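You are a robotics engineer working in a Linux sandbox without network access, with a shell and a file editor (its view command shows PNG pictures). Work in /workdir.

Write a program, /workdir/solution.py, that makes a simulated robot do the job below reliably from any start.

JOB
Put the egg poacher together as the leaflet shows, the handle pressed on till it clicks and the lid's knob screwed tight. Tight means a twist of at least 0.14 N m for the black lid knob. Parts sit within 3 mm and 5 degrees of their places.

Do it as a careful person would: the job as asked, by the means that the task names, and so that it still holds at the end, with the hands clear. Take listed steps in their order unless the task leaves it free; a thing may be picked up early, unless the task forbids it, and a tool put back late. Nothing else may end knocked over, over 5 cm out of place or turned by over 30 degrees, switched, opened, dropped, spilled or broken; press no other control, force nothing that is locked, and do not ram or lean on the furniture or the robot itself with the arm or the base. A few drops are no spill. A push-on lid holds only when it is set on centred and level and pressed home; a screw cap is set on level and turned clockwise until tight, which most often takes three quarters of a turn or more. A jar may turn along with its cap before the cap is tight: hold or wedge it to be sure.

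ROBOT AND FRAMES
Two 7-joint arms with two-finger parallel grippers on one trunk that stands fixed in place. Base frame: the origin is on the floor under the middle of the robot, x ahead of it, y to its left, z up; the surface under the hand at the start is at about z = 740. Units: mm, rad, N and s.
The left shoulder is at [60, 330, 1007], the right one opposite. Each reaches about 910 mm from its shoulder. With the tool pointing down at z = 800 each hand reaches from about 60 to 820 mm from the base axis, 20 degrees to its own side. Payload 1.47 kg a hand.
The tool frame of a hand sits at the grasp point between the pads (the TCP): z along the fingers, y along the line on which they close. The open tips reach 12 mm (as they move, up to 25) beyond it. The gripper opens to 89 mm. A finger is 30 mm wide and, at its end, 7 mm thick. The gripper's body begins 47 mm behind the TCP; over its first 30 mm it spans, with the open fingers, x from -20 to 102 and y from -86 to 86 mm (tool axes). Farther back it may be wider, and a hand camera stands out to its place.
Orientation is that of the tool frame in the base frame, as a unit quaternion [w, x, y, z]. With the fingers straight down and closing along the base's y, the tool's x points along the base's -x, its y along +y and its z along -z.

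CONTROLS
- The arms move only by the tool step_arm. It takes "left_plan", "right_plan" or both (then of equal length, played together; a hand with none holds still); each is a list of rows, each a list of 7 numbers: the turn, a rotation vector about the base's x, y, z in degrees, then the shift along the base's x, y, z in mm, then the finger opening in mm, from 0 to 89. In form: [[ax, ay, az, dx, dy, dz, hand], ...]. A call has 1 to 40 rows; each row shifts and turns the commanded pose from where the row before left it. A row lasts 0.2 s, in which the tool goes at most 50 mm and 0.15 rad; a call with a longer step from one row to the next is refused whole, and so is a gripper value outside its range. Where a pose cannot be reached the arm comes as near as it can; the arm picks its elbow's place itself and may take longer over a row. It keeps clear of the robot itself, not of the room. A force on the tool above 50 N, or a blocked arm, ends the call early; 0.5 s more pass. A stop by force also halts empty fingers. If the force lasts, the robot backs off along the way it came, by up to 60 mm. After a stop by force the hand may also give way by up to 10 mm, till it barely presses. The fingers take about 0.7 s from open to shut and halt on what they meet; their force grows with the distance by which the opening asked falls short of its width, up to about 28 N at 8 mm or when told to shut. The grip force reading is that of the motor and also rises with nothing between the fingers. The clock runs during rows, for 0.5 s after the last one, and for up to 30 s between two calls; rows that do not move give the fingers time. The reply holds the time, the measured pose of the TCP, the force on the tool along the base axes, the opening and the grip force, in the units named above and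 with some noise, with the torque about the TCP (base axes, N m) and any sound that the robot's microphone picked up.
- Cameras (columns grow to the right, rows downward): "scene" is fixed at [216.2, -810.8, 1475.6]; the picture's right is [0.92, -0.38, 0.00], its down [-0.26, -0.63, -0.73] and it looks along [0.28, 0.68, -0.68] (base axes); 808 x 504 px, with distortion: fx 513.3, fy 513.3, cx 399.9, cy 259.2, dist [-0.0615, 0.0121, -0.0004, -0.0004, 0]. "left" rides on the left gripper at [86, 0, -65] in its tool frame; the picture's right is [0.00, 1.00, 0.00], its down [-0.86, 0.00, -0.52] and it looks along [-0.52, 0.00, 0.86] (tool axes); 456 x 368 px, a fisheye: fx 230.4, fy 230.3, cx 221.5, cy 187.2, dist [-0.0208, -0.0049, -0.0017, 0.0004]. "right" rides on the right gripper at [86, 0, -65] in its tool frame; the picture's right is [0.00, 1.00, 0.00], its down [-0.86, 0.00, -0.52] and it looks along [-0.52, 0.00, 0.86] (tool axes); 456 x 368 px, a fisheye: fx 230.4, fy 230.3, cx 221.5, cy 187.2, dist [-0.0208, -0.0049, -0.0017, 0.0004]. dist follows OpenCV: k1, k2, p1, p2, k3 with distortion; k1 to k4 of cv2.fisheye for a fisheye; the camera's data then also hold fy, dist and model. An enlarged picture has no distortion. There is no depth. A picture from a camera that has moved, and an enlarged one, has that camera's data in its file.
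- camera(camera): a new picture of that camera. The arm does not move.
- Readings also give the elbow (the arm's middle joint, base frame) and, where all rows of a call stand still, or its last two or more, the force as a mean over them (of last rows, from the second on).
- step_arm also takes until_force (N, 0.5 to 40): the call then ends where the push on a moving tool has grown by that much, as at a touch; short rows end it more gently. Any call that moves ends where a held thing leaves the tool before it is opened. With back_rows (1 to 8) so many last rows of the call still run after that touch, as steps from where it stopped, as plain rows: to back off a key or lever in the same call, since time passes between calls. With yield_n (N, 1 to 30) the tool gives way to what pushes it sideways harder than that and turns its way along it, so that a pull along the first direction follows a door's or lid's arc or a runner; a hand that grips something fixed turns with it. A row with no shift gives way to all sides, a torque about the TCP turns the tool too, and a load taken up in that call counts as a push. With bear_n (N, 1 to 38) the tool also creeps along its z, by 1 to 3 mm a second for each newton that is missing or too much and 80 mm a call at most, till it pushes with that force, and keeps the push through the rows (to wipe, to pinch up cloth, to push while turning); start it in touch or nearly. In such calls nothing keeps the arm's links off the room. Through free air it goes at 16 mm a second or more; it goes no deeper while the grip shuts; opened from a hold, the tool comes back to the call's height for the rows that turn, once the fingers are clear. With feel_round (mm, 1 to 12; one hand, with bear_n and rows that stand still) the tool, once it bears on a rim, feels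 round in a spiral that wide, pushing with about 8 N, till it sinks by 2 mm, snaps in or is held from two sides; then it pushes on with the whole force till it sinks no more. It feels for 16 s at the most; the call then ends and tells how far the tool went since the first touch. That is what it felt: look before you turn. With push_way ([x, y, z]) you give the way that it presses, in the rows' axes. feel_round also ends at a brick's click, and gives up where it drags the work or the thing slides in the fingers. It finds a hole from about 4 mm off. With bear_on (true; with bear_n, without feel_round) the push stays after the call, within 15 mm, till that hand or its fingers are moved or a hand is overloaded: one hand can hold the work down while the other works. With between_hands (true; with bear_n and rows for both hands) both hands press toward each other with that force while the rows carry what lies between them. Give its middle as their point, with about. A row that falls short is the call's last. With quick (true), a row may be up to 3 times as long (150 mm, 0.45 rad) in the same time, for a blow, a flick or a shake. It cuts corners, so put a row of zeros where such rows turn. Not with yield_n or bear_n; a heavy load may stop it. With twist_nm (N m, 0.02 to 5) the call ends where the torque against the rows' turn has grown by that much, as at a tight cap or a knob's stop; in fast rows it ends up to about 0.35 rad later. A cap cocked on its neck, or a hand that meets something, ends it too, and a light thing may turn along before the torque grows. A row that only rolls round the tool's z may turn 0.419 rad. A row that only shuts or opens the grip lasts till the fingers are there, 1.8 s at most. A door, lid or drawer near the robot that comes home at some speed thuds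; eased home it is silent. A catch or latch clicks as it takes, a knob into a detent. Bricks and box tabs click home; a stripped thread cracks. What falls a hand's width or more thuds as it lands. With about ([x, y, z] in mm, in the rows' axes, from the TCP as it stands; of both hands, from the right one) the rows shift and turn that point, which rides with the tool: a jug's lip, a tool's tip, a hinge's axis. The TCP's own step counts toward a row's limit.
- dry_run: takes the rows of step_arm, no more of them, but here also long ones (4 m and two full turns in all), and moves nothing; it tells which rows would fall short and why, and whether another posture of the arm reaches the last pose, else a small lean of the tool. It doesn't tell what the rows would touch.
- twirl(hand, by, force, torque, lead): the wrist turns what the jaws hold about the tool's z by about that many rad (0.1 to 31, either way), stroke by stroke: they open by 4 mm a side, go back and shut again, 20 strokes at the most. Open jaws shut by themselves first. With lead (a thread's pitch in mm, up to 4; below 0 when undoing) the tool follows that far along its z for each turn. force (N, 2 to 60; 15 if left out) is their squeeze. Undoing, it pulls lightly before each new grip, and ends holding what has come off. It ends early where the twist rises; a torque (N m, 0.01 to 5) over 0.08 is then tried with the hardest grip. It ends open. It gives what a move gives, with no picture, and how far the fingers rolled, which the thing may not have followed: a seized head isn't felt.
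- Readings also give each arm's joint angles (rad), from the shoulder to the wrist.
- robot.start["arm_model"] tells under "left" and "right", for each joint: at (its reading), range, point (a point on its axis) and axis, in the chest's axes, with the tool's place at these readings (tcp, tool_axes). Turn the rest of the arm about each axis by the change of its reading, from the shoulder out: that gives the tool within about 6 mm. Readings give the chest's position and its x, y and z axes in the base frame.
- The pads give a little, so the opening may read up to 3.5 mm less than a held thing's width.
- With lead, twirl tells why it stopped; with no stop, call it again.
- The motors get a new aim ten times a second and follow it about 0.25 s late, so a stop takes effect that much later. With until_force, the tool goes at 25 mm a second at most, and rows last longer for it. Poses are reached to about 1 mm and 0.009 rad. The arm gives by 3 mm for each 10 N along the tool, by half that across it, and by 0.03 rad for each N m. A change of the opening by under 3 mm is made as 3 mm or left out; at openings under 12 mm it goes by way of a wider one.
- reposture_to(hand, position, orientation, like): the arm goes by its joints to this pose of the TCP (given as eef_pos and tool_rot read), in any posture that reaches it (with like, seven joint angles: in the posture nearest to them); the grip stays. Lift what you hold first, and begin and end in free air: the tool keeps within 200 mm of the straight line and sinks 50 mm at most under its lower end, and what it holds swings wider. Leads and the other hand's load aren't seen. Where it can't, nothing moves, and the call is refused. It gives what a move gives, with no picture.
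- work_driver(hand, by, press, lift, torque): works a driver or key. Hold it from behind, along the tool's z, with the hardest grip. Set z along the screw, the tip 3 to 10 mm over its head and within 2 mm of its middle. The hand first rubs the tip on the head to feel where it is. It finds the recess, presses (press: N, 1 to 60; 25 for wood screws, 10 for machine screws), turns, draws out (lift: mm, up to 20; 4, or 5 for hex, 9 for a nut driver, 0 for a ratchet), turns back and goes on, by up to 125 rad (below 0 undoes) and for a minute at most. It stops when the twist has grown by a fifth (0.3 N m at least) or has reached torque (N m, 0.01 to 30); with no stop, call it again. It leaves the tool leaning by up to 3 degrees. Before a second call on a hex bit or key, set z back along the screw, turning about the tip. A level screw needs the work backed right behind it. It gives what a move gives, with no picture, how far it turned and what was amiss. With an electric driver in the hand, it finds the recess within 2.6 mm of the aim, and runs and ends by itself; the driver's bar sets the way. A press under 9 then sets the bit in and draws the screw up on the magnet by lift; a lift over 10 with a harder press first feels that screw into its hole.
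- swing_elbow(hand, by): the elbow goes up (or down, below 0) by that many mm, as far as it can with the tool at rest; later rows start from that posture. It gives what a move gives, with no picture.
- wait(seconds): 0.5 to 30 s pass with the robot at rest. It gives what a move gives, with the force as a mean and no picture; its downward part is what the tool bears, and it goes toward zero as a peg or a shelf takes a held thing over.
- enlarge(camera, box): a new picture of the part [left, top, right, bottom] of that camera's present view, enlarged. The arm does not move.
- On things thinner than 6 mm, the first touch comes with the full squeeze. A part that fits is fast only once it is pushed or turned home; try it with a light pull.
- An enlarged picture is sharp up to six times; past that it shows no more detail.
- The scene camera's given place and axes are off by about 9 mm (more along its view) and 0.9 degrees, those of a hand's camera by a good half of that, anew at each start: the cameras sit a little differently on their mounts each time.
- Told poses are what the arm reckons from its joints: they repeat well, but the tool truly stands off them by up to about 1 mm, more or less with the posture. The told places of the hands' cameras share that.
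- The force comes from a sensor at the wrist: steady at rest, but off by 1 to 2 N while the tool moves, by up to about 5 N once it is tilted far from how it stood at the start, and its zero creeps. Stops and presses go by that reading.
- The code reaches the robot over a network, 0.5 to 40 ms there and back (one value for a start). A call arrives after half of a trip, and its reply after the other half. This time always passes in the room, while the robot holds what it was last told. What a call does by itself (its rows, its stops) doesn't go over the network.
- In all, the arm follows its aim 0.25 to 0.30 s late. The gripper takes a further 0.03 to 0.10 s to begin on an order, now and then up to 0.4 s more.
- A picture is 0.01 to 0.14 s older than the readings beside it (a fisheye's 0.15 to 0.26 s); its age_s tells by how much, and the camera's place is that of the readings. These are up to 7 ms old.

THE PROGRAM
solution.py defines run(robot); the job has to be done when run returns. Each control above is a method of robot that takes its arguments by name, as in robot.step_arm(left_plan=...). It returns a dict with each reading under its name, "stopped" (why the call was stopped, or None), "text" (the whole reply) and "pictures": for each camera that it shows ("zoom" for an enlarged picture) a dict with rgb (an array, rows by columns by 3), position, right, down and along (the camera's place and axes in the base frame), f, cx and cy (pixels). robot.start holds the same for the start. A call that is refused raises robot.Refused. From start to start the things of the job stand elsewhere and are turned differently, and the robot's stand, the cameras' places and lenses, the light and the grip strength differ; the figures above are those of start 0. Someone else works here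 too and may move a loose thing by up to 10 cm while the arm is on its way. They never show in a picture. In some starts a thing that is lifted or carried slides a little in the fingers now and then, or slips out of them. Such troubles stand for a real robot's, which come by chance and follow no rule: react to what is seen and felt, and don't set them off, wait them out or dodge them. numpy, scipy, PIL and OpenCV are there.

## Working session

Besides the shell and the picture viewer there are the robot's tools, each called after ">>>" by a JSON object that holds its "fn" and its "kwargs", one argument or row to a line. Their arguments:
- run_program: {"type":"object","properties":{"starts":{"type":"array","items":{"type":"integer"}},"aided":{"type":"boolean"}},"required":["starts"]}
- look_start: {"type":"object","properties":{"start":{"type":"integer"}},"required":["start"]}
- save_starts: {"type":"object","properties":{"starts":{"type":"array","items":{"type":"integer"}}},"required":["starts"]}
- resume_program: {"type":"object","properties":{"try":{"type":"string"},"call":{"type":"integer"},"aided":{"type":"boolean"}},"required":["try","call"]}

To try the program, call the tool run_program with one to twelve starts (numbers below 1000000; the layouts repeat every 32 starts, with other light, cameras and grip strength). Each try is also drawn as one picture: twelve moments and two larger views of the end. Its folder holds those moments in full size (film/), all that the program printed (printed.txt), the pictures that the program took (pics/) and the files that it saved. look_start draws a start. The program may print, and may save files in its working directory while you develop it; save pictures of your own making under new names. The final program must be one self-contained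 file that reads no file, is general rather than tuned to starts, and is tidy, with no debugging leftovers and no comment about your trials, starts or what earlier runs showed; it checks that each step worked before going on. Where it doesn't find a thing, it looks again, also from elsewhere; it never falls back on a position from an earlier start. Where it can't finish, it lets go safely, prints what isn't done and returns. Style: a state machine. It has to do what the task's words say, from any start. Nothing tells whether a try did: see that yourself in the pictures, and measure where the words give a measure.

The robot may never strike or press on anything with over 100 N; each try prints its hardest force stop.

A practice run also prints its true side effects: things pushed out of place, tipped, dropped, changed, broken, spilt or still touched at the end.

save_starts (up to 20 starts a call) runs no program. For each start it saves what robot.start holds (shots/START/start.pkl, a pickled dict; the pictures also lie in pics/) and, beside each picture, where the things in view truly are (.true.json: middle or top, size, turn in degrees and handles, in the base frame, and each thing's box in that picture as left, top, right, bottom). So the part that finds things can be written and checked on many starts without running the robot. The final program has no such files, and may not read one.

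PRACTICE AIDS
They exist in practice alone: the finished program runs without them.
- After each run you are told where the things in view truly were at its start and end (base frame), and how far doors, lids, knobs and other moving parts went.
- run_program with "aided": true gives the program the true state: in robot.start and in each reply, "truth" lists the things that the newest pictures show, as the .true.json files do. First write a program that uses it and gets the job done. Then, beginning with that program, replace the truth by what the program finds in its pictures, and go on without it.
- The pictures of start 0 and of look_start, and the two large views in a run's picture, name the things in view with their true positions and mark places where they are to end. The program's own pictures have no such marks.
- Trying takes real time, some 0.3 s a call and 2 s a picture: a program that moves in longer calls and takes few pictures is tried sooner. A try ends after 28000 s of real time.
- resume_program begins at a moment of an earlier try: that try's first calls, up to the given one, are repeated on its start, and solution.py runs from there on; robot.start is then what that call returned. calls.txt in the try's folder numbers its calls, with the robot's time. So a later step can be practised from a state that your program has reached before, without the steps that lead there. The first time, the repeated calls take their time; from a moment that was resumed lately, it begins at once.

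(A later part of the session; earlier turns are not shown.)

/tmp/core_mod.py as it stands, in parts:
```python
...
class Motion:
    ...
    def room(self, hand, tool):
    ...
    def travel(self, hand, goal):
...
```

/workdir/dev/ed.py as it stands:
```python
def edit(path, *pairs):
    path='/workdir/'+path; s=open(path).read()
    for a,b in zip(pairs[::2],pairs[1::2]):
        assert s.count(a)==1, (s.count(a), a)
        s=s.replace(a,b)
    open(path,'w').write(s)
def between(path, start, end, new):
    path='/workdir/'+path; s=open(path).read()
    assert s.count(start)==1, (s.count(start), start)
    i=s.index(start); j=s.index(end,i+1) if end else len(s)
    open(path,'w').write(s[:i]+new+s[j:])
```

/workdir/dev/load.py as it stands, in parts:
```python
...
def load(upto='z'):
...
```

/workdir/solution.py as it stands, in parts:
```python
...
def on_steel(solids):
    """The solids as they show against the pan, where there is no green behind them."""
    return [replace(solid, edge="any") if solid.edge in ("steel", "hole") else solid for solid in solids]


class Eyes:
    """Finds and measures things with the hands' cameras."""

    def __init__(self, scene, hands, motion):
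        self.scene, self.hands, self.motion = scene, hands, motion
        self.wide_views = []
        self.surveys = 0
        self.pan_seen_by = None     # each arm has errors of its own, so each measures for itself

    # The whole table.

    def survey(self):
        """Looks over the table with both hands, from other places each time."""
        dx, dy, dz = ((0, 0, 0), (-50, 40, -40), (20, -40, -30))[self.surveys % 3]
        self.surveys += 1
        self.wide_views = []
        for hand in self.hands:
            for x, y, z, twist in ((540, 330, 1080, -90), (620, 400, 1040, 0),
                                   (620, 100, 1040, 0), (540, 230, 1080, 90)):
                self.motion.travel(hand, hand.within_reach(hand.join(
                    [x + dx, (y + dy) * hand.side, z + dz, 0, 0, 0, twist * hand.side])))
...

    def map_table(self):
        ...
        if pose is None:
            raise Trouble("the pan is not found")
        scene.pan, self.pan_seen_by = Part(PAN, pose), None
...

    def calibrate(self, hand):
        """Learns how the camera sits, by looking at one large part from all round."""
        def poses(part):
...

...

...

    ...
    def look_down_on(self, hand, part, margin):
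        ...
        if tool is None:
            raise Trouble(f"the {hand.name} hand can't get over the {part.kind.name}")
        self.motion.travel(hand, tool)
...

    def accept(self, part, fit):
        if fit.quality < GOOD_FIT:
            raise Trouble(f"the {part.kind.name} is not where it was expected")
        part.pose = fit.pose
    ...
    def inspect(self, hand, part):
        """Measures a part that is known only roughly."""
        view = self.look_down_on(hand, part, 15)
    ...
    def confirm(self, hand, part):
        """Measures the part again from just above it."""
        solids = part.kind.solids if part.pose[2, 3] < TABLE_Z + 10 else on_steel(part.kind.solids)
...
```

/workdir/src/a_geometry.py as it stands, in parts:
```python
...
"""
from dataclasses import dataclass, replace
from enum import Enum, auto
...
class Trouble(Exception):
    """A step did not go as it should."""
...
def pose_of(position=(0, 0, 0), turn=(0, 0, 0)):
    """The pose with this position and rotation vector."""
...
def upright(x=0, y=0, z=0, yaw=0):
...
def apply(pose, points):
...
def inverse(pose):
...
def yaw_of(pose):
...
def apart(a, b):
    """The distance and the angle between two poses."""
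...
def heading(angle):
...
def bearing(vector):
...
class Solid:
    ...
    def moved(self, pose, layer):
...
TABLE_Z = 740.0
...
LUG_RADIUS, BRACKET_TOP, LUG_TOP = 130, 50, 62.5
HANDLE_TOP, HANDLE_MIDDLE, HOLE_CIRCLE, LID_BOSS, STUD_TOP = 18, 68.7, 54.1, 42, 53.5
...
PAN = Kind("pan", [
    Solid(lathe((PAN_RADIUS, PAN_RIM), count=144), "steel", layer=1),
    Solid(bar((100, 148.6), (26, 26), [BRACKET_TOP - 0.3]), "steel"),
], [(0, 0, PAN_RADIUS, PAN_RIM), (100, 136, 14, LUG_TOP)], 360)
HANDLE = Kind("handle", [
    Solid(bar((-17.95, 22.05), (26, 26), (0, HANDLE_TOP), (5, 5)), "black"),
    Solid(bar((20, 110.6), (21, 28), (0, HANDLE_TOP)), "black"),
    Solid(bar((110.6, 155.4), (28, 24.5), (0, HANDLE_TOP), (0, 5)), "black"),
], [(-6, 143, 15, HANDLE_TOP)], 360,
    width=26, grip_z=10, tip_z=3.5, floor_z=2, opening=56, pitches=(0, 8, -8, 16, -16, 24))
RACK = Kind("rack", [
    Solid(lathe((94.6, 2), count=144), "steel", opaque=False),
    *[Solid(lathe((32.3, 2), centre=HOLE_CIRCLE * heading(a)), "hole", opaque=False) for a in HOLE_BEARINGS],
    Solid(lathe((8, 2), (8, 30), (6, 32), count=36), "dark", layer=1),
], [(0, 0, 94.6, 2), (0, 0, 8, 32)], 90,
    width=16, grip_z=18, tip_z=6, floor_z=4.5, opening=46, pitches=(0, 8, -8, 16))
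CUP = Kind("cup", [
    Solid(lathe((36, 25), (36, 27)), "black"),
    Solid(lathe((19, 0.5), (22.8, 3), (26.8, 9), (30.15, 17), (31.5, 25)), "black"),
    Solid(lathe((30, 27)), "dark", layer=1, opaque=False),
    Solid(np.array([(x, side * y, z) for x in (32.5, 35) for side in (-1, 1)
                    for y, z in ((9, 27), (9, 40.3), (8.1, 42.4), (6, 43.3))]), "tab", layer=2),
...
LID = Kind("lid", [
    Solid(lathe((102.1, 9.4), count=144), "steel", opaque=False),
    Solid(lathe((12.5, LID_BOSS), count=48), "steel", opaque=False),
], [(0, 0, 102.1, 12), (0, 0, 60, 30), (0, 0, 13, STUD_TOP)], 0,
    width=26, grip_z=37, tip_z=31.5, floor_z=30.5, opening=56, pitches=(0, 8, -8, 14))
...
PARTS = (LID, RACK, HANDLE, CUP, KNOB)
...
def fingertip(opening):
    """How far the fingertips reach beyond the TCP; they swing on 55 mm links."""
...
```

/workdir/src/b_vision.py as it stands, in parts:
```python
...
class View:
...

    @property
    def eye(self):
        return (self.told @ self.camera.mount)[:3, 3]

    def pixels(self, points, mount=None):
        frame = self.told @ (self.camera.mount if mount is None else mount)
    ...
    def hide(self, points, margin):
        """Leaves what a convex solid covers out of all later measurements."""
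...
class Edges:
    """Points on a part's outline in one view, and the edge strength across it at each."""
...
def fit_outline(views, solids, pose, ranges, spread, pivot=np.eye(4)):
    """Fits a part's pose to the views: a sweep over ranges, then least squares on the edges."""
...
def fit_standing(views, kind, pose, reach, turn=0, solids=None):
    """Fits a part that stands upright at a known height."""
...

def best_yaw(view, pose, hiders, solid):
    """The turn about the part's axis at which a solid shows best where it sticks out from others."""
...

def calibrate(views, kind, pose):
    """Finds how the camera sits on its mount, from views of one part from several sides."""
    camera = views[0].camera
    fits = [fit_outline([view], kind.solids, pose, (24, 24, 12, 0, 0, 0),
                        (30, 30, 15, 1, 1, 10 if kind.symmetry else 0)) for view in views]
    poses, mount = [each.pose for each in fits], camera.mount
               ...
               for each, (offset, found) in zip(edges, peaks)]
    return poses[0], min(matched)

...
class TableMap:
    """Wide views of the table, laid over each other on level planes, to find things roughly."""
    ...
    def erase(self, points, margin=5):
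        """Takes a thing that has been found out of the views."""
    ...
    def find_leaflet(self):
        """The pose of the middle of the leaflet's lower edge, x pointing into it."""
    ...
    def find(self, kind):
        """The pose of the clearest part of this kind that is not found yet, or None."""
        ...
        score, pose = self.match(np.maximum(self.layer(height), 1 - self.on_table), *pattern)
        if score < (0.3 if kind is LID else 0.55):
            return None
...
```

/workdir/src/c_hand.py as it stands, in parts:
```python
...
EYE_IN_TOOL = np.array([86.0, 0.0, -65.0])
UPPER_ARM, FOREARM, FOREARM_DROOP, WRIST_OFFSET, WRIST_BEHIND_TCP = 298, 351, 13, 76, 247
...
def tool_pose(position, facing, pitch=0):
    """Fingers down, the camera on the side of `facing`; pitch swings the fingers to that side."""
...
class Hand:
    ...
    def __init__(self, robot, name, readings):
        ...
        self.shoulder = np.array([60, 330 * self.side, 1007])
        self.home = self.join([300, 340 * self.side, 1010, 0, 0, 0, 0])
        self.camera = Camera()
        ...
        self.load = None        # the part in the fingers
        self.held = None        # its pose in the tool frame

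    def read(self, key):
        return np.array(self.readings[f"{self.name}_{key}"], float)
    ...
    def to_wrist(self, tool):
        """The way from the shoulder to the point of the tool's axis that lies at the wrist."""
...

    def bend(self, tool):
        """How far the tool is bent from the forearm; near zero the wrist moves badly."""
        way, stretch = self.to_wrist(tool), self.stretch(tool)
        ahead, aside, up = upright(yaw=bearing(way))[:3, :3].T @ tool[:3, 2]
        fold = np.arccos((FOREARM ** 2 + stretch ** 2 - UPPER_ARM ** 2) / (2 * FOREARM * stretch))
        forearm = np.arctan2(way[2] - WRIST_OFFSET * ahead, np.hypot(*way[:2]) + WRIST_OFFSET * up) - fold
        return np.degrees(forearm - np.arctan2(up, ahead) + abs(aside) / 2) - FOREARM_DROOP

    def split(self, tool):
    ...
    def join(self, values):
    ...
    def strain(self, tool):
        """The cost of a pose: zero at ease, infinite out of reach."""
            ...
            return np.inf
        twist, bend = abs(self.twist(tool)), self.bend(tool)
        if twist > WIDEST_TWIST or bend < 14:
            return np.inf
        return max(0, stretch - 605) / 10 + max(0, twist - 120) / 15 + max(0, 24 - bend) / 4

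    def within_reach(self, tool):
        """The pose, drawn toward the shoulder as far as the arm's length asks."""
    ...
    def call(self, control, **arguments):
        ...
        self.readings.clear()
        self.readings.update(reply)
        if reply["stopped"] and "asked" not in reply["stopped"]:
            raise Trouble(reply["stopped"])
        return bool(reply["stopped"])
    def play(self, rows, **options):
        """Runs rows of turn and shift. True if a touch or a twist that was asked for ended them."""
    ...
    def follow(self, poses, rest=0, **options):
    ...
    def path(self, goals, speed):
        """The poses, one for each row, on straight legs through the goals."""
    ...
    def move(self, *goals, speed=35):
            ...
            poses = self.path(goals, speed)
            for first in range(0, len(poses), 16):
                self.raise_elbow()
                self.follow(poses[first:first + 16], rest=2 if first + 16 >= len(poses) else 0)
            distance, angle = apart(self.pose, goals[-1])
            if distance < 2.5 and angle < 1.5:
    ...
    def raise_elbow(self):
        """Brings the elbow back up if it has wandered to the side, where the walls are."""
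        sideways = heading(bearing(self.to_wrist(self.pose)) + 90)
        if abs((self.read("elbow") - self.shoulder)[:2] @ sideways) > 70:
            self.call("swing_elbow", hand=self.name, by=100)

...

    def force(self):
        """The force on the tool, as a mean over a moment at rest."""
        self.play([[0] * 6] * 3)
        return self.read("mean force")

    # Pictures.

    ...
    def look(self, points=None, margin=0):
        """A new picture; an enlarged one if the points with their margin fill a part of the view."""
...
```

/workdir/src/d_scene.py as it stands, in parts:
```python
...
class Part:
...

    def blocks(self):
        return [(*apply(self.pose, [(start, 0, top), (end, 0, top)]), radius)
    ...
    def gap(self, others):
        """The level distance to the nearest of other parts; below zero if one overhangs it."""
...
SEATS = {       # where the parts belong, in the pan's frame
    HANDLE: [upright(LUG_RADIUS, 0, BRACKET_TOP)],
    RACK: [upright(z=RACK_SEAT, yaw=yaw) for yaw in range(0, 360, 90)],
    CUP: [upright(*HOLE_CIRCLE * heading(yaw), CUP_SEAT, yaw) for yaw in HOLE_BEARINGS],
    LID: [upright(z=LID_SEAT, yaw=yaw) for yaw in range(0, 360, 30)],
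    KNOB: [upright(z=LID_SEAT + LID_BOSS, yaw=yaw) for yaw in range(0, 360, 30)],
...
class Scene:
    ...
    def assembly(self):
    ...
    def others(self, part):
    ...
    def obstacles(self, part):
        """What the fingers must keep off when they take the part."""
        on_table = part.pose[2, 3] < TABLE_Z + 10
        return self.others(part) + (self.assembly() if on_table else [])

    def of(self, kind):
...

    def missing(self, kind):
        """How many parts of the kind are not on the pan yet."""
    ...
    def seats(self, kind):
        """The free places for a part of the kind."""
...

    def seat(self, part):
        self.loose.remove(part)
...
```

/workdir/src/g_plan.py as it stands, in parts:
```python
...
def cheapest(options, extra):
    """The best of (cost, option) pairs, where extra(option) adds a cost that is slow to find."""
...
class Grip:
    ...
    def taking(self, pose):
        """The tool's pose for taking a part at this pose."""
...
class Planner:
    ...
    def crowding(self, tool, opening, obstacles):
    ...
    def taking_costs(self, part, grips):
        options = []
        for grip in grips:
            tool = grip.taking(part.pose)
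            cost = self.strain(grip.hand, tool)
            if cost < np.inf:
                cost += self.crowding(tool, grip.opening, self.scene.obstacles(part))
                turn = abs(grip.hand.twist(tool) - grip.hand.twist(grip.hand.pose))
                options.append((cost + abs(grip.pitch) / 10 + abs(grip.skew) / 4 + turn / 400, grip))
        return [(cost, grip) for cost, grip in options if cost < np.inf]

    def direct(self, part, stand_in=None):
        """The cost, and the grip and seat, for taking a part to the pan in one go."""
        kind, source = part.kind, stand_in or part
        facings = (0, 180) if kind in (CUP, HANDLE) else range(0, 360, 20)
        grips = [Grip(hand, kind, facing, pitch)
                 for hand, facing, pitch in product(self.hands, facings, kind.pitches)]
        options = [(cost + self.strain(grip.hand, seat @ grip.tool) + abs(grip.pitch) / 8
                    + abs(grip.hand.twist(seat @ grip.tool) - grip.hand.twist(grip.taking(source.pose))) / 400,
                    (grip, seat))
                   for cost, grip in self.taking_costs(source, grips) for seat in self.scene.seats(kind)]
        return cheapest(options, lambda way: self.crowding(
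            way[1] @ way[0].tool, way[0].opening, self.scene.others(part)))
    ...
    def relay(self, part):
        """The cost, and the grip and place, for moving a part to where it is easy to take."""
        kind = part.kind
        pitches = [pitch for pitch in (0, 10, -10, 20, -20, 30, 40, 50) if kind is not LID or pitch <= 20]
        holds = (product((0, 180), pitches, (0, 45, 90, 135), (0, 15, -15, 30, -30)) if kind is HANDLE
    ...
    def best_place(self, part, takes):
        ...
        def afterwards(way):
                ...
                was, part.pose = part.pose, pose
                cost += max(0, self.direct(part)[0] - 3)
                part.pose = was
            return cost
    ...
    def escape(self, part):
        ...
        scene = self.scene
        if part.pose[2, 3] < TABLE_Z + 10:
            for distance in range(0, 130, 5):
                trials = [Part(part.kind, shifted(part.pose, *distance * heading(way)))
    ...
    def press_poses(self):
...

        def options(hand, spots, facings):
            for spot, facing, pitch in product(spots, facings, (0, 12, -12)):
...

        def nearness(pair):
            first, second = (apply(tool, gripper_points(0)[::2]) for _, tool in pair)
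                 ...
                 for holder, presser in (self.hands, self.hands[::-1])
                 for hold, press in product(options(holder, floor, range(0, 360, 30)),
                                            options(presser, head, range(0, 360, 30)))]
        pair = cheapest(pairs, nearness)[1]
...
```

View /tmp/m.png

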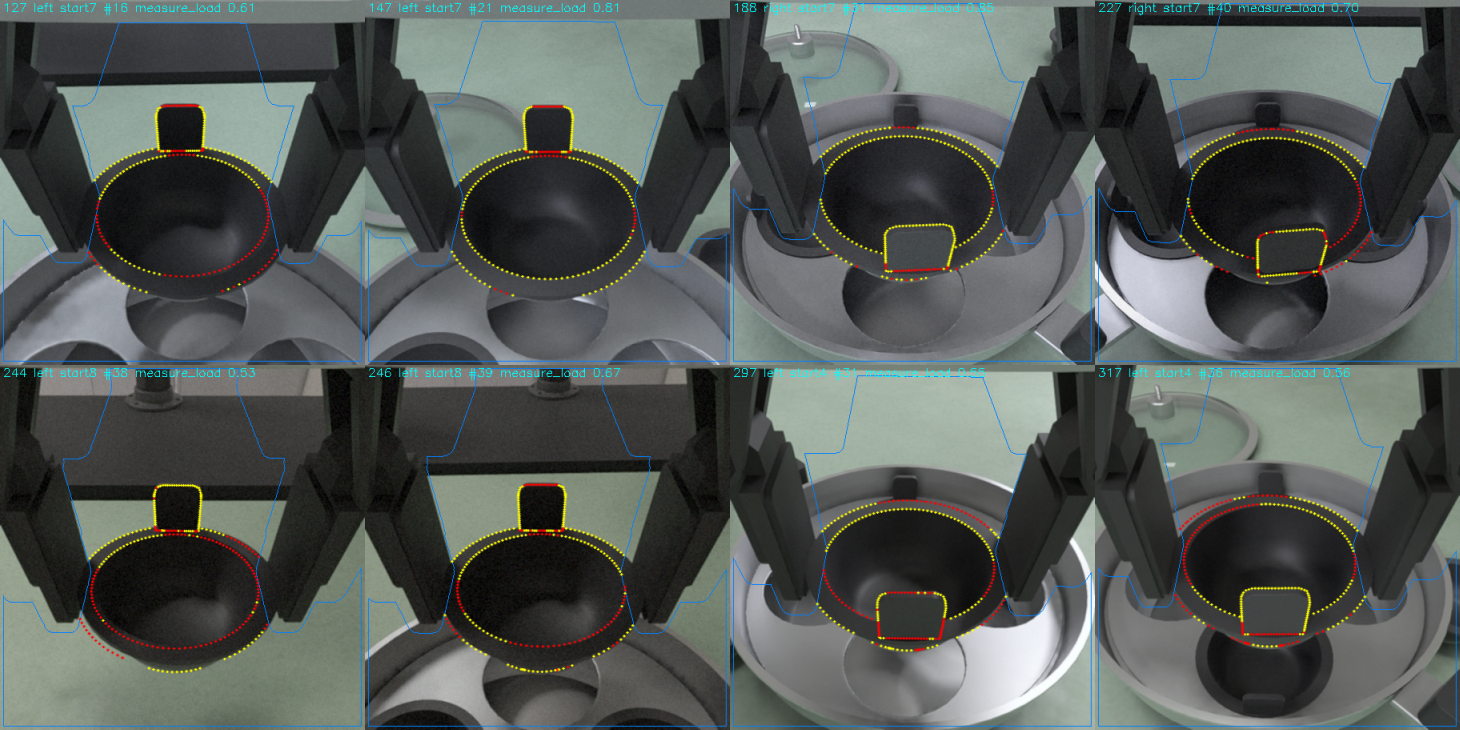

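```bash
cd /workdir/dev; python3 - <<'E'
from ed import *
edit('src/a_geometry.py','from dataclasses import','from contextlib import suppress\nfrom dataclasses import')
edit('src/b_vision.py','if score < (0.3 if kind is LID else 0.55):','if score < (0.3 if kind is LID else 0.6):')
between('src/b_vision.py','def best_yaw(','def calibrate(','''def find_tab(view, pose):
    """The cup's pose, turned to where its tab shows beyond its flange."""
    flange, tab = CUP.solids[0], replace(CUP.solids[-1], edge="black", layer=0)

    def support(yaw):
        edges = Edges(view, [flange, tab], pose @ upright(yaw=yaw), 0.8)
        edges.strength[edges.solid == 0] = 0
        return edges.support(np.zeros((1, len(edges.points))), 0.8)[0]

    return pose @ upright(yaw=max(range(0, 360, 3), key=support))


''')
edit('src/c_hand.py','self.join([300, 340 * self.side, 1010, 0, 0, 0, 0])','self.join([470, 370 * self.side, 1030, 0, 0, 0, 0])',
'''        self.held = None        # its pose in the tool frame
''','''        self.held = None        # its pose in the tool frame
        self.heard_snap = False
''',
'''    def bend(self, tool):
        """How far the tool is bent from the forearm; near zero the wrist moves badly."""
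        way, stretch = self.to_wrist(tool), self.stretch(tool)
        ahead, aside, up = upright(yaw=bearing(way))[:3, :3].T @ tool[:3, 2]
        fold = np.arccos((FOREARM ** 2 + stretch ** 2 - UPPER_ARM ** 2) / (2 * FOREARM * stretch))
        forearm = np.arctan2(way[2] - WRIST_OFFSET * ahead, np.hypot(*way[:2]) + WRIST_OFFSET * up) - fold
        return np.degrees(forearm - np.arctan2(up, ahead) + abs(aside) / 2) - FOREARM_DROOP
''','''    def posture(self, tool):
        """How steeply the upper arm rises, and how far the tool is bent from the forearm."""
        way, stretch = self.to_wrist(tool), self.stretch(tool)
        ahead, aside, up = upright(yaw=bearing(way))[:3, :3].T @ tool[:3, 2]
        slope = np.arctan2(way[2] - WRIST_OFFSET * ahead, np.hypot(*way[:2]) + WRIST_OFFSET * up)
        at_shoulder, at_wrist = (np.arccos((near ** 2 + stretch ** 2 - far ** 2) / (2 * near * stretch))
                                 for near, far in ((UPPER_ARM, FOREARM), (FOREARM, UPPER_ARM)))
        bend = slope - at_wrist - np.arctan2(up, ahead) + abs(aside) / 2
        return np.degrees(slope + at_shoulder), np.degrees(bend) - FOREARM_DROOP
''','''        twist, bend = abs(self.twist(tool)), self.bend(tool)
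''','''        twist, (rise, bend) = abs(self.twist(tool)), self.posture(tool)
''','''        return max(0, stretch - 605) / 10 + max(0, twist - 120) / 15 + max(0, 24 - bend) / 4
''','''        return (max(0, stretch - 605) / 10 + max(0, twist - 120) / 15
                + max(0, 24 - bend) / 4 + max(0, rise - 100) / 8)
''','''        self.readings.update(reply)
''','''        self.readings.update(reply)
        self.heard_snap |= "snap" in str(reply.get("heard"))
''','''            for first in range(0, len(poses), 16):
                self.raise_elbow()
                self.follow(poses[first:first + 16], rest=2 if first + 16 >= len(poses) else 0)
''','''            for first in range(0, len(poses), 12):
                self.raise_elbow()
                self.follow(poses[first:first + 12], rest=2 if first + 12 >= len(poses) else 0)
''','''        sideways = heading(bearing(self.to_wrist(self.pose)) + 90)
        if abs((self.read("elbow") - self.shoulder)[:2] @ sideways) > 70:
''','''        elbow = (self.read("elbow") - self.shoulder)[:2]
        aside = abs(elbow @ heading(bearing(self.to_wrist(self.pose)) + 90))
        if aside > (35 if elbow[1] * self.side > 70 else 80):
''','''    def force(self):
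        """The force on the tool, as a mean over a moment at rest."""
        self.play([[0] * 6] * 3)
        return self.read("mean force")

''','')
edit('src/d_scene.py','''    def blocks(self):''','''    @property
    def on_table(self):
        return self.pose[2, 3] < TABLE_Z + 10

    def blocks(self):''','''        on_table = part.pose[2, 3] < TABLE_Z + 10
        return self.others(part) + (self.assembly() if on_table else [])
''','''        return self.others(part) + (self.assembly() if part.on_table else [])
''','''    def missing(self, kind):''','''    def unchecked(self):
        """The parts that lie on the pan but are not known to sit right."""
        return [part for part in self.loose if not part.on_table]

    def mounted(self, kind):
        return next(part for part in self.assembly() if part.kind is kind)

    def missing(self, kind):''','''    def seat(self, part):''','''    def nearest_seat(self, part):
        return min(self.seats(part.kind), key=lambda seat: sum(apart(seat, part.pose) * np.array([10, 1])))

    def seat(self, part):''')
edit('src/g_plan.py','''        if part.pose[2, 3] < TABLE_Z + 10:
            for distance''','''        if part.on_table:
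            for distance''','''                cost += max(0, self.direct(part)[0] - 3)
''','''                cost += np.clip(self.direct(part)[0] - 3, 0, 50)
''','''        options = [(cost + self.strain(grip.hand, seat @ grip.tool) + abs(grip.pitch) / 8
                    + abs(grip.hand.twist(seat @ grip.tool) - grip.hand.twist(grip.taking(source.pose))) / 400,
                    (grip, seat))
                   for cost, grip in self.taking_costs(source, grips) for seat in self.scene.seats(kind)]
''','''        options = []
        for (cost, grip), seat in product(self.taking_costs(part, grips), self.scene.seats(kind)):
            hand, tool = grip.hand, seat @ grip.tool
            turn = abs(hand.twist(tool) - hand.twist(grip.taking(part.pose)))
            tab_hard_to_see = kind is CUP and grip.facing == 0
            cost += self.strain(hand, tool) + abs(grip.pitch) / 8 + turn / 400 + tab_hard_to_see
            options.append((cost, (grip, seat)))
''','''    def direct(self, part, stand_in=None):''','''    def direct(self, part):''','''        kind, source = part.kind, stand_in or part
''','''        kind = part.kind
''')
between('src/g_plan.py','        def options(hand, spots, facings):','        def nearness','''        def options(hand, spots):
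            for (rank, spot), facing, pitch in product(enumerate(spots), range(0, 360, 30), (0, 12, -12)):
                tool = (tool_pose(apply(pan, spot), yaw_of(pan) + facing, pitch)
                        @ pose_of((15 * np.sign(pitch), 0, -fingertip(0))))
                cost = self.strain(hand, tool) + abs(pitch) / 5 + abs(hand.twist(tool)) / 300 + 0.7 * bool(rank)
                if cost < np.inf:
                    yield cost + self.crowding(tool, 0, self.scene.loose), hand, tool

''')
edit('src/g_plan.py','''product(options(holder, floor, range(0, 360, 30)),
                                            options(presser, head, range(0, 360, 30)))]''','''product(options(holder, floor), options(presser, head))]''')
E
cat > /workdir/src/f_eyes.py <<'E'


# --------------------------------------------------------------------------------- seeing

GOOD_FIT = 0.45
SLIDES = ((7, 0, 11, 0, 0, 0), (4, 0, 3, 0, 14, 0), (3, 0, 3, 0, 0, 14))    # ranges in the tool frame


def on_steel(solids):
    """The solids as they show against the pan, where there is no green behind them."""
    return [replace(solid, edge="any") if solid.edge in ("steel", "hole") else solid for solid in solids]


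def accept(part, fit, least=GOOD_FIT):
    if fit.quality < least:
        raise Trouble(f"the {part.kind.name} is not where it was expected")
    part.pose = fit.pose


def fit_cup(view, pose, reach):
    pose = fit_standing([view], CUP, pose, reach, solids=CUP.solids[:-1]).pose
    return fit_standing([view], CUP, find_tab(view, pose), 0)


class Eyes:
    """Finds and measures things with the hands' cameras.

    Each arm has small errors of its own, so the hand that will act is the one that measures.
    """

    def __init__(self, scene, hands, motion):
        self.scene, self.hands, self.motion = scene, hands, motion
        self.wide_views = []
        self.surveys = 0

    # The whole table.

    def survey(self):
        """Looks over the table with both hands, from other places each time."""
        dx, dy, dz = ((0, 0, 0), (-50, 30, -40), (20, -40, -30))[self.surveys % 3]
        self.surveys += 1
        self.wide_views = []
        for hand in self.hands:
            for x, y, z, twist in ((540, 330, 1080, -90), (620, 380, 1040, 0),
                                   (620, 100, 1040, 0), (510, 210, 1080, 75)):
                self.motion.travel(hand, hand.within_reach(hand.join(
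                    [x + dx, (y + dy) * hand.side, z + dz, 0, 0, 0, twist * hand.side])))
                self.wide_views.append(hand.look())
        self.map_table()

    def map_table(self):
        scene, table = self.scene, TableMap(self.wide_views)
        scene.corners = table.corners
        leaflet = table.find_leaflet()
        if leaflet is not None:
            scene.leaflet = leaflet
        pose = table.find(PAN)
        if pose is None:
            raise Trouble("the pan is not found")
        scene.pan = Part(PAN, pose)
        for part in scene.assembly()[1:]:
            table.erase(part.points, 10)
        poses = [(kind, table.find(kind)) for kind in PARTS for _ in range(scene.missing(kind))]
        scene.loose = [Part(kind, pose) for kind, pose in poses if pose is not None]

    def search_pan(self, kind):
        """Looks in the pan for parts of a kind that are neither on the table nor known to be seated."""
        scene, hand = self.scene, self.nearest_hand(self.scene.pan)
        self.measure_pan(hand)
        for seat in scene.seats(kind)[:kind.count]:
            if len(scene.of(kind)) < scene.missing(kind):
                part = Part(kind, seat)
                with suppress(Trouble):
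                    self.measure_seated(hand, part)
                    scene.loose.append(part)

    def calibrate(self, hand):
        """Learns how the camera sits, by looking at one large part from all round."""
        def poses(part):
            for twist, spot in ((135, (10, -25, 170)), (45, (40, 40, 180)), (0, (100, 0, 250)),
                                (-45, (30, -40, 170)), (-135, (10, 25, 170))):
                facing = bearing(part.middle - hand.shoulder) + twist * hand.side
                above = (*part.pose[:2, 3], TABLE_Z + (50 if part.kind is PAN else 0))
                yield hand.within_reach(tool_pose(above, facing) @ pose_of(-np.array(spot)))

        def effort(part):
            distance = np.linalg.norm((part.middle - hand.shoulder)[:2])
            return abs(distance - 480) + (150 if part.kind is PAN else 0)

        part = min(self.scene.of(LID) + self.scene.of(RACK) + [self.scene.pan], key=effort)
        views = []
        for pose in poses(part):
            self.motion.travel(hand, pose)
            views.append(hand.look(part.points, 18))
        if calibrate(views, part.kind, part.pose) < 0.25:
            hand.camera.mount = np.eye(4)
            raise Trouble(f"the {part.kind.name} is not where it was expected")
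        hand.camera.calibrated = True

    # Single parts.

    def nearest_hand(self, part):
        return min(self.hands, key=lambda hand: np.linalg.norm(part.middle - hand.shoulder))

    def look_down_on(self, hand, part, margin):
        """A picture of the part from straight above, or as nearly so as the hand can manage."""
        middle, size = part.middle, np.ptp(part.points, axis=0).max() / 2 + margin
        options = []
        for facing, pitch, extra in product(range(0, 360, 30), (0, 15, 30), (0, 30, 70)):
            distance = min(60 + 1.5 * size, 260) + extra
            slant = max(pitch, np.degrees(np.arctan(size / distance)) - 12)
            ray = pose_of(turn=(0, -slant, 0))[:3, 2]
            tool = tool_pose(middle, facing, pitch) @ pose_of(-EYE_IN_TOOL - distance * ray)
            turn = abs(hand.twist(tool) - hand.twist(hand.pose))
            askew = (slant - pitch) * (part.kind is CUP)
            options.append((hand.strain(tool) + turn / 150 + pitch / 30 + extra / 30 + askew, tool))
        tool = cheapest(options, lambda tool: 0 if self.motion.room(hand, tool) > 20 else np.inf)[1]
        if tool is None:
            raise Trouble(f"the {hand.name} hand can't get over the {part.kind.name}")
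        self.motion.travel(hand, tool)
        return hand.look(part.points, margin)

    def inspect(self, hand, part):
        """Measures a part that is known only roughly."""
        view = self.look_down_on(hand, part, 15)
        if part.kind is CUP:
            fit = fit_cup(view, part.pose, 15)
        else:
            poses = [part.pose]
            if part.kind is HANDLE:
                poses.append(part.pose @ upright(2 * HANDLE_MIDDLE, yaw=180))
            fits = [fit_standing([view], part.kind, pose, 14, 6) for pose in poses]
            fit = max(fits, key=lambda fit: fit.quality)
        accept(part, fit)

    def confirm(self, hand, part):
        """Measures the part again from just above it."""
        solids = part.kind.solids if part.on_table else on_steel(part.kind.solids)
        turn = {CUP: 1, HANDLE: 3, RACK: 3}.get(part.kind, 0)
        accept(part, fit_outline([hand.look(part.points, 8)], solids, part.pose,
                                 (6, 6, 0, 0, 0, 0), (8, 8, 0.3, 0, 0, turn)))

    def pan_solids(self):
        """What shows of the pan: its rim, and its bracket or the handle on that."""
        if self.scene.missing(HANDLE):
            return PAN.solids
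        return PAN.solids[:1] + [solid.moved(SEATS[HANDLE][0], 0) for solid in HANDLE.solids]

    def measure_pan(self, hand):
        pan, solids = self.scene.pan, self.pan_solids()
        view = self.look_down_on(hand, Part(replace(PAN, solids=solids), pan.pose), 15)
        accept(pan, fit_standing([view], PAN, pan.pose, 12, 4, solids))

    def confirm_pan(self, hand):
        """Measures the pan again from just above it, past the part in the fingers."""
        pan, view = self.scene.pan, hand.look()
        if hand.load:
            view.hide(hand.load.points, 1.5)
        accept(pan, fit_outline([view], self.pan_solids(), pan.pose, (5, 5, 0, 0, 0, 0), (5, 5, 0.3, 0, 0, 0.3)))

    def measure_lug(self, views):
        pan = self.scene.pan
        accept(pan, fit_outline(views, PAN.solids, pan.pose, (3, 3, 0, 0, 0, 0),
                                (5, 5, 0.3, 0, 0, 0.5), upright(LUG_RADIUS, 0, LUG_TOP)))

    def measure_load(self, hand):
        """Finds how the part lies in the fingers. It has slid if that fits the picture clearly better."""
        part = hand.load
        part.pose = hand.pose @ hand.held
        view = hand.look(part.points, 12)
        solids = part.kind.solids if part.gap([self.scene.pan]) > -20 else on_steel(part.kind.solids)
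        pads = inverse(hand.held) @ pose_of((0, 0, 15))
        spin = {CUP: 1, RACK: 1, HANDLE: 0.2}.get(part.kind, 0)
        kept = fit_outline([view], solids, part.pose, (2, 0, 0, 0, 0, 0), (3, 0.5, 1, 0.5, 2, 1.5 * spin), pads)
        slid = max((fit_outline([view], solids, part.pose, ranges, (8, 0.5, 8, 0.5, 8, 8 * spin), pads)
                    for ranges in SLIDES if spin == 1 or not ranges[5]), key=lambda fit: fit.quality)
        accept(part, slid if slid.quality > kept.quality + 0.05 else kept, 0.35)
        hand.held = inverse(hand.pose) @ part.pose

    def measure_seated(self, hand, part):
        """Measures a part that lies in or on the pan."""
        view = self.look_down_on(hand, part, 15)
        if part.kind is CUP:
            accept(part, fit_cup(view, part.pose, 5))
        elif part.kind is RACK:
            accept(self.scene.pan, fit_standing([view], PAN, self.scene.pan.pose, 5, 0, self.pan_solids()))
            accept(part, fit_standing([view], RACK, part.pose, 5, 45, on_steel(RACK.solids[1:])))
        else:
            accept(part, fit_standing([view], part.kind, part.pose, 12, 0, part.kind.solids[:1]))
E
python3 - <<'E'
import sys; sys.path.insert(0,'/workdir/dev')
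from ed import *
edit('src/b_vision.py','''    return poses[0], min(matched)''','''    return min(matched)''','''    """Finds how the camera sits on its mount, from views of one part from several sides."""''','''    """Finds how the camera sits on its mount, from views of one part from several sides.

    Gives the share of the outline that is then matched in the worst view.
    """''')
E
grep -n "" /workdir/runs/019_start9/notes.txt | tail -32 | cut -c1-200
```

```text
98:[290] cup direct 0.7 right f0 p0 a0 s0 -> [699. -95.] yaw -5
99:[294]   fit#40 measure_pan pan q 0.94 n 380 moved [-0.8  0.9 -0.2] [ 0.   0.  -0.4] err [-0.9  0.2 -0.2] yaw -0.4
100:[296]   fit#41 confirm cup q 0.86 n 299 moved [1.6 0.1 0.3] [ 0.   0.  -0.4] err [-0.3  0.4 -0.2] yaw -0.7
101:[301]   fit#42 measure_load cup q 0.76 n 258 moved [ 1.8 -0.   0.1] [ 0.1  0.  -0.1] err [-0.4  0.7 -0.7] yaw -0.8
102:[304]   fit#43 measure_load cup q 0.66 n 253 moved [-0.9 -0.7 -0.2] [-0.4  1.4 -1.2] err [ 1.3 -1.1 -0.8] yaw -1.3
103:[306] put cup: touched True at 4.6
104:[311]   fit#44 measure_seated cup q 0.98 n 298 moved [-0.1  0.  -0.6] [ 0.   0.  -0.7] err [-0.  -1.7 -0.4] yaw -0.1
105:[311] cup off by 1.2 mm 1.4 deg
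106:[311] == SEAT_LID
107:[314]   fit#45 inspect lid q 1.00 n 218 moved [-0.1  0.2 -0.4] [0. 0. 0.] err [ 1.9 -0.8  0.3]
108:[314] lid direct 3.0 left f340 p8 a0 s0 -> [645. -89.] yaw -20
109:[316]   fit#46 measure_pan pan q 0.98 n 353 moved [ 3.2  1.2 -0.7] [0.  0.  0.2] err [ 2.1 -1.4 -0.9] yaw -0.2
110:[319]   fit#47 confirm lid q 0.94 n 193 moved [-0.3 -0.1 -0. ] [0. 0. 0.] err [ 1.6 -0.9  0.3]
111:[324]   fit#48 measure_load lid q 1.00 n 144 moved [ 0.1  0.  -0.4] [0.1 0.2 0. ] err [ 1.7 -1.1 -0.7]
112:[326]   fit#49 measure_load lid q 0.61 n 144 moved [ 0.3  0.3 -0.2] [0.4 0.3 0. ] err [ 1.2 -1.2 -0.7]
113:[328] put lid: touched True at -0.2
114:[333]   fit#50 measure_seated lid q 0.96 n 140 moved [-0.2 -0.7  0.2] [ 0.  0. -0.] err [ 0.7 -2.   0. ]
115:[333] lid off by 0.7 mm 0.0 deg
116:[333] == SET_KNOB
117:[338]   fit#51 inspect knob q 1.00 n 95 moved [ 1.3 -2.  -0.2] [0. 0. 0.] err [-0.2 -1.  -0.2]
118:[338] knob direct 0.9 right f0 p0 a0 s0 -> [648. -90.] yaw 40
119:[341]   fit#52 confirm knob q 0.98 n 113 moved [-0.3  0.3  0. ] [0. 0. 0.] err [-0.5 -0.7 -0.2]
120:[346]   fit#53 measure_load knob q 1.00 n 75 moved [ 0.3 -0.7  0.1] [-0.1  0.1 -0. ] err [-0.3 -0.7  0.2]
121:[350]   fit#54 set_knob lid q 0.65 n 156 moved [-0.9  0.9  0. ] [0. 0. 0.] err [ 0.2 -0.8  0. ]
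122:[351]   fit#55 measure_load knob q 1.00 n 75 moved [0.2 0.2 0.3] [0.  0.3 0. ] err [0.7 0.4 0.6]
123:[357] poke [0. 0.] height 4.2 at [-0.31  0.7 ]
124:[360] == SCREW_KNOB
125:[365] stroke False -150 [-0.02  0.21  0.  ] [-0.9 -0.1  6.4] 137.4
126:[370] stroke False -150 [0.02 0.1  0.02] [-6.7 -1.5 15. ] 133.6
127:[375] stroke False -150 [0.05 0.11 0.02] [-7.2 -2.2 14.9] 125.2
128:[380] stroke True -40 [ 0.02  0.05 -0.04] [ 0.  -0.5  0.3] 117.8
129:[384] !! end; cpu 24
```

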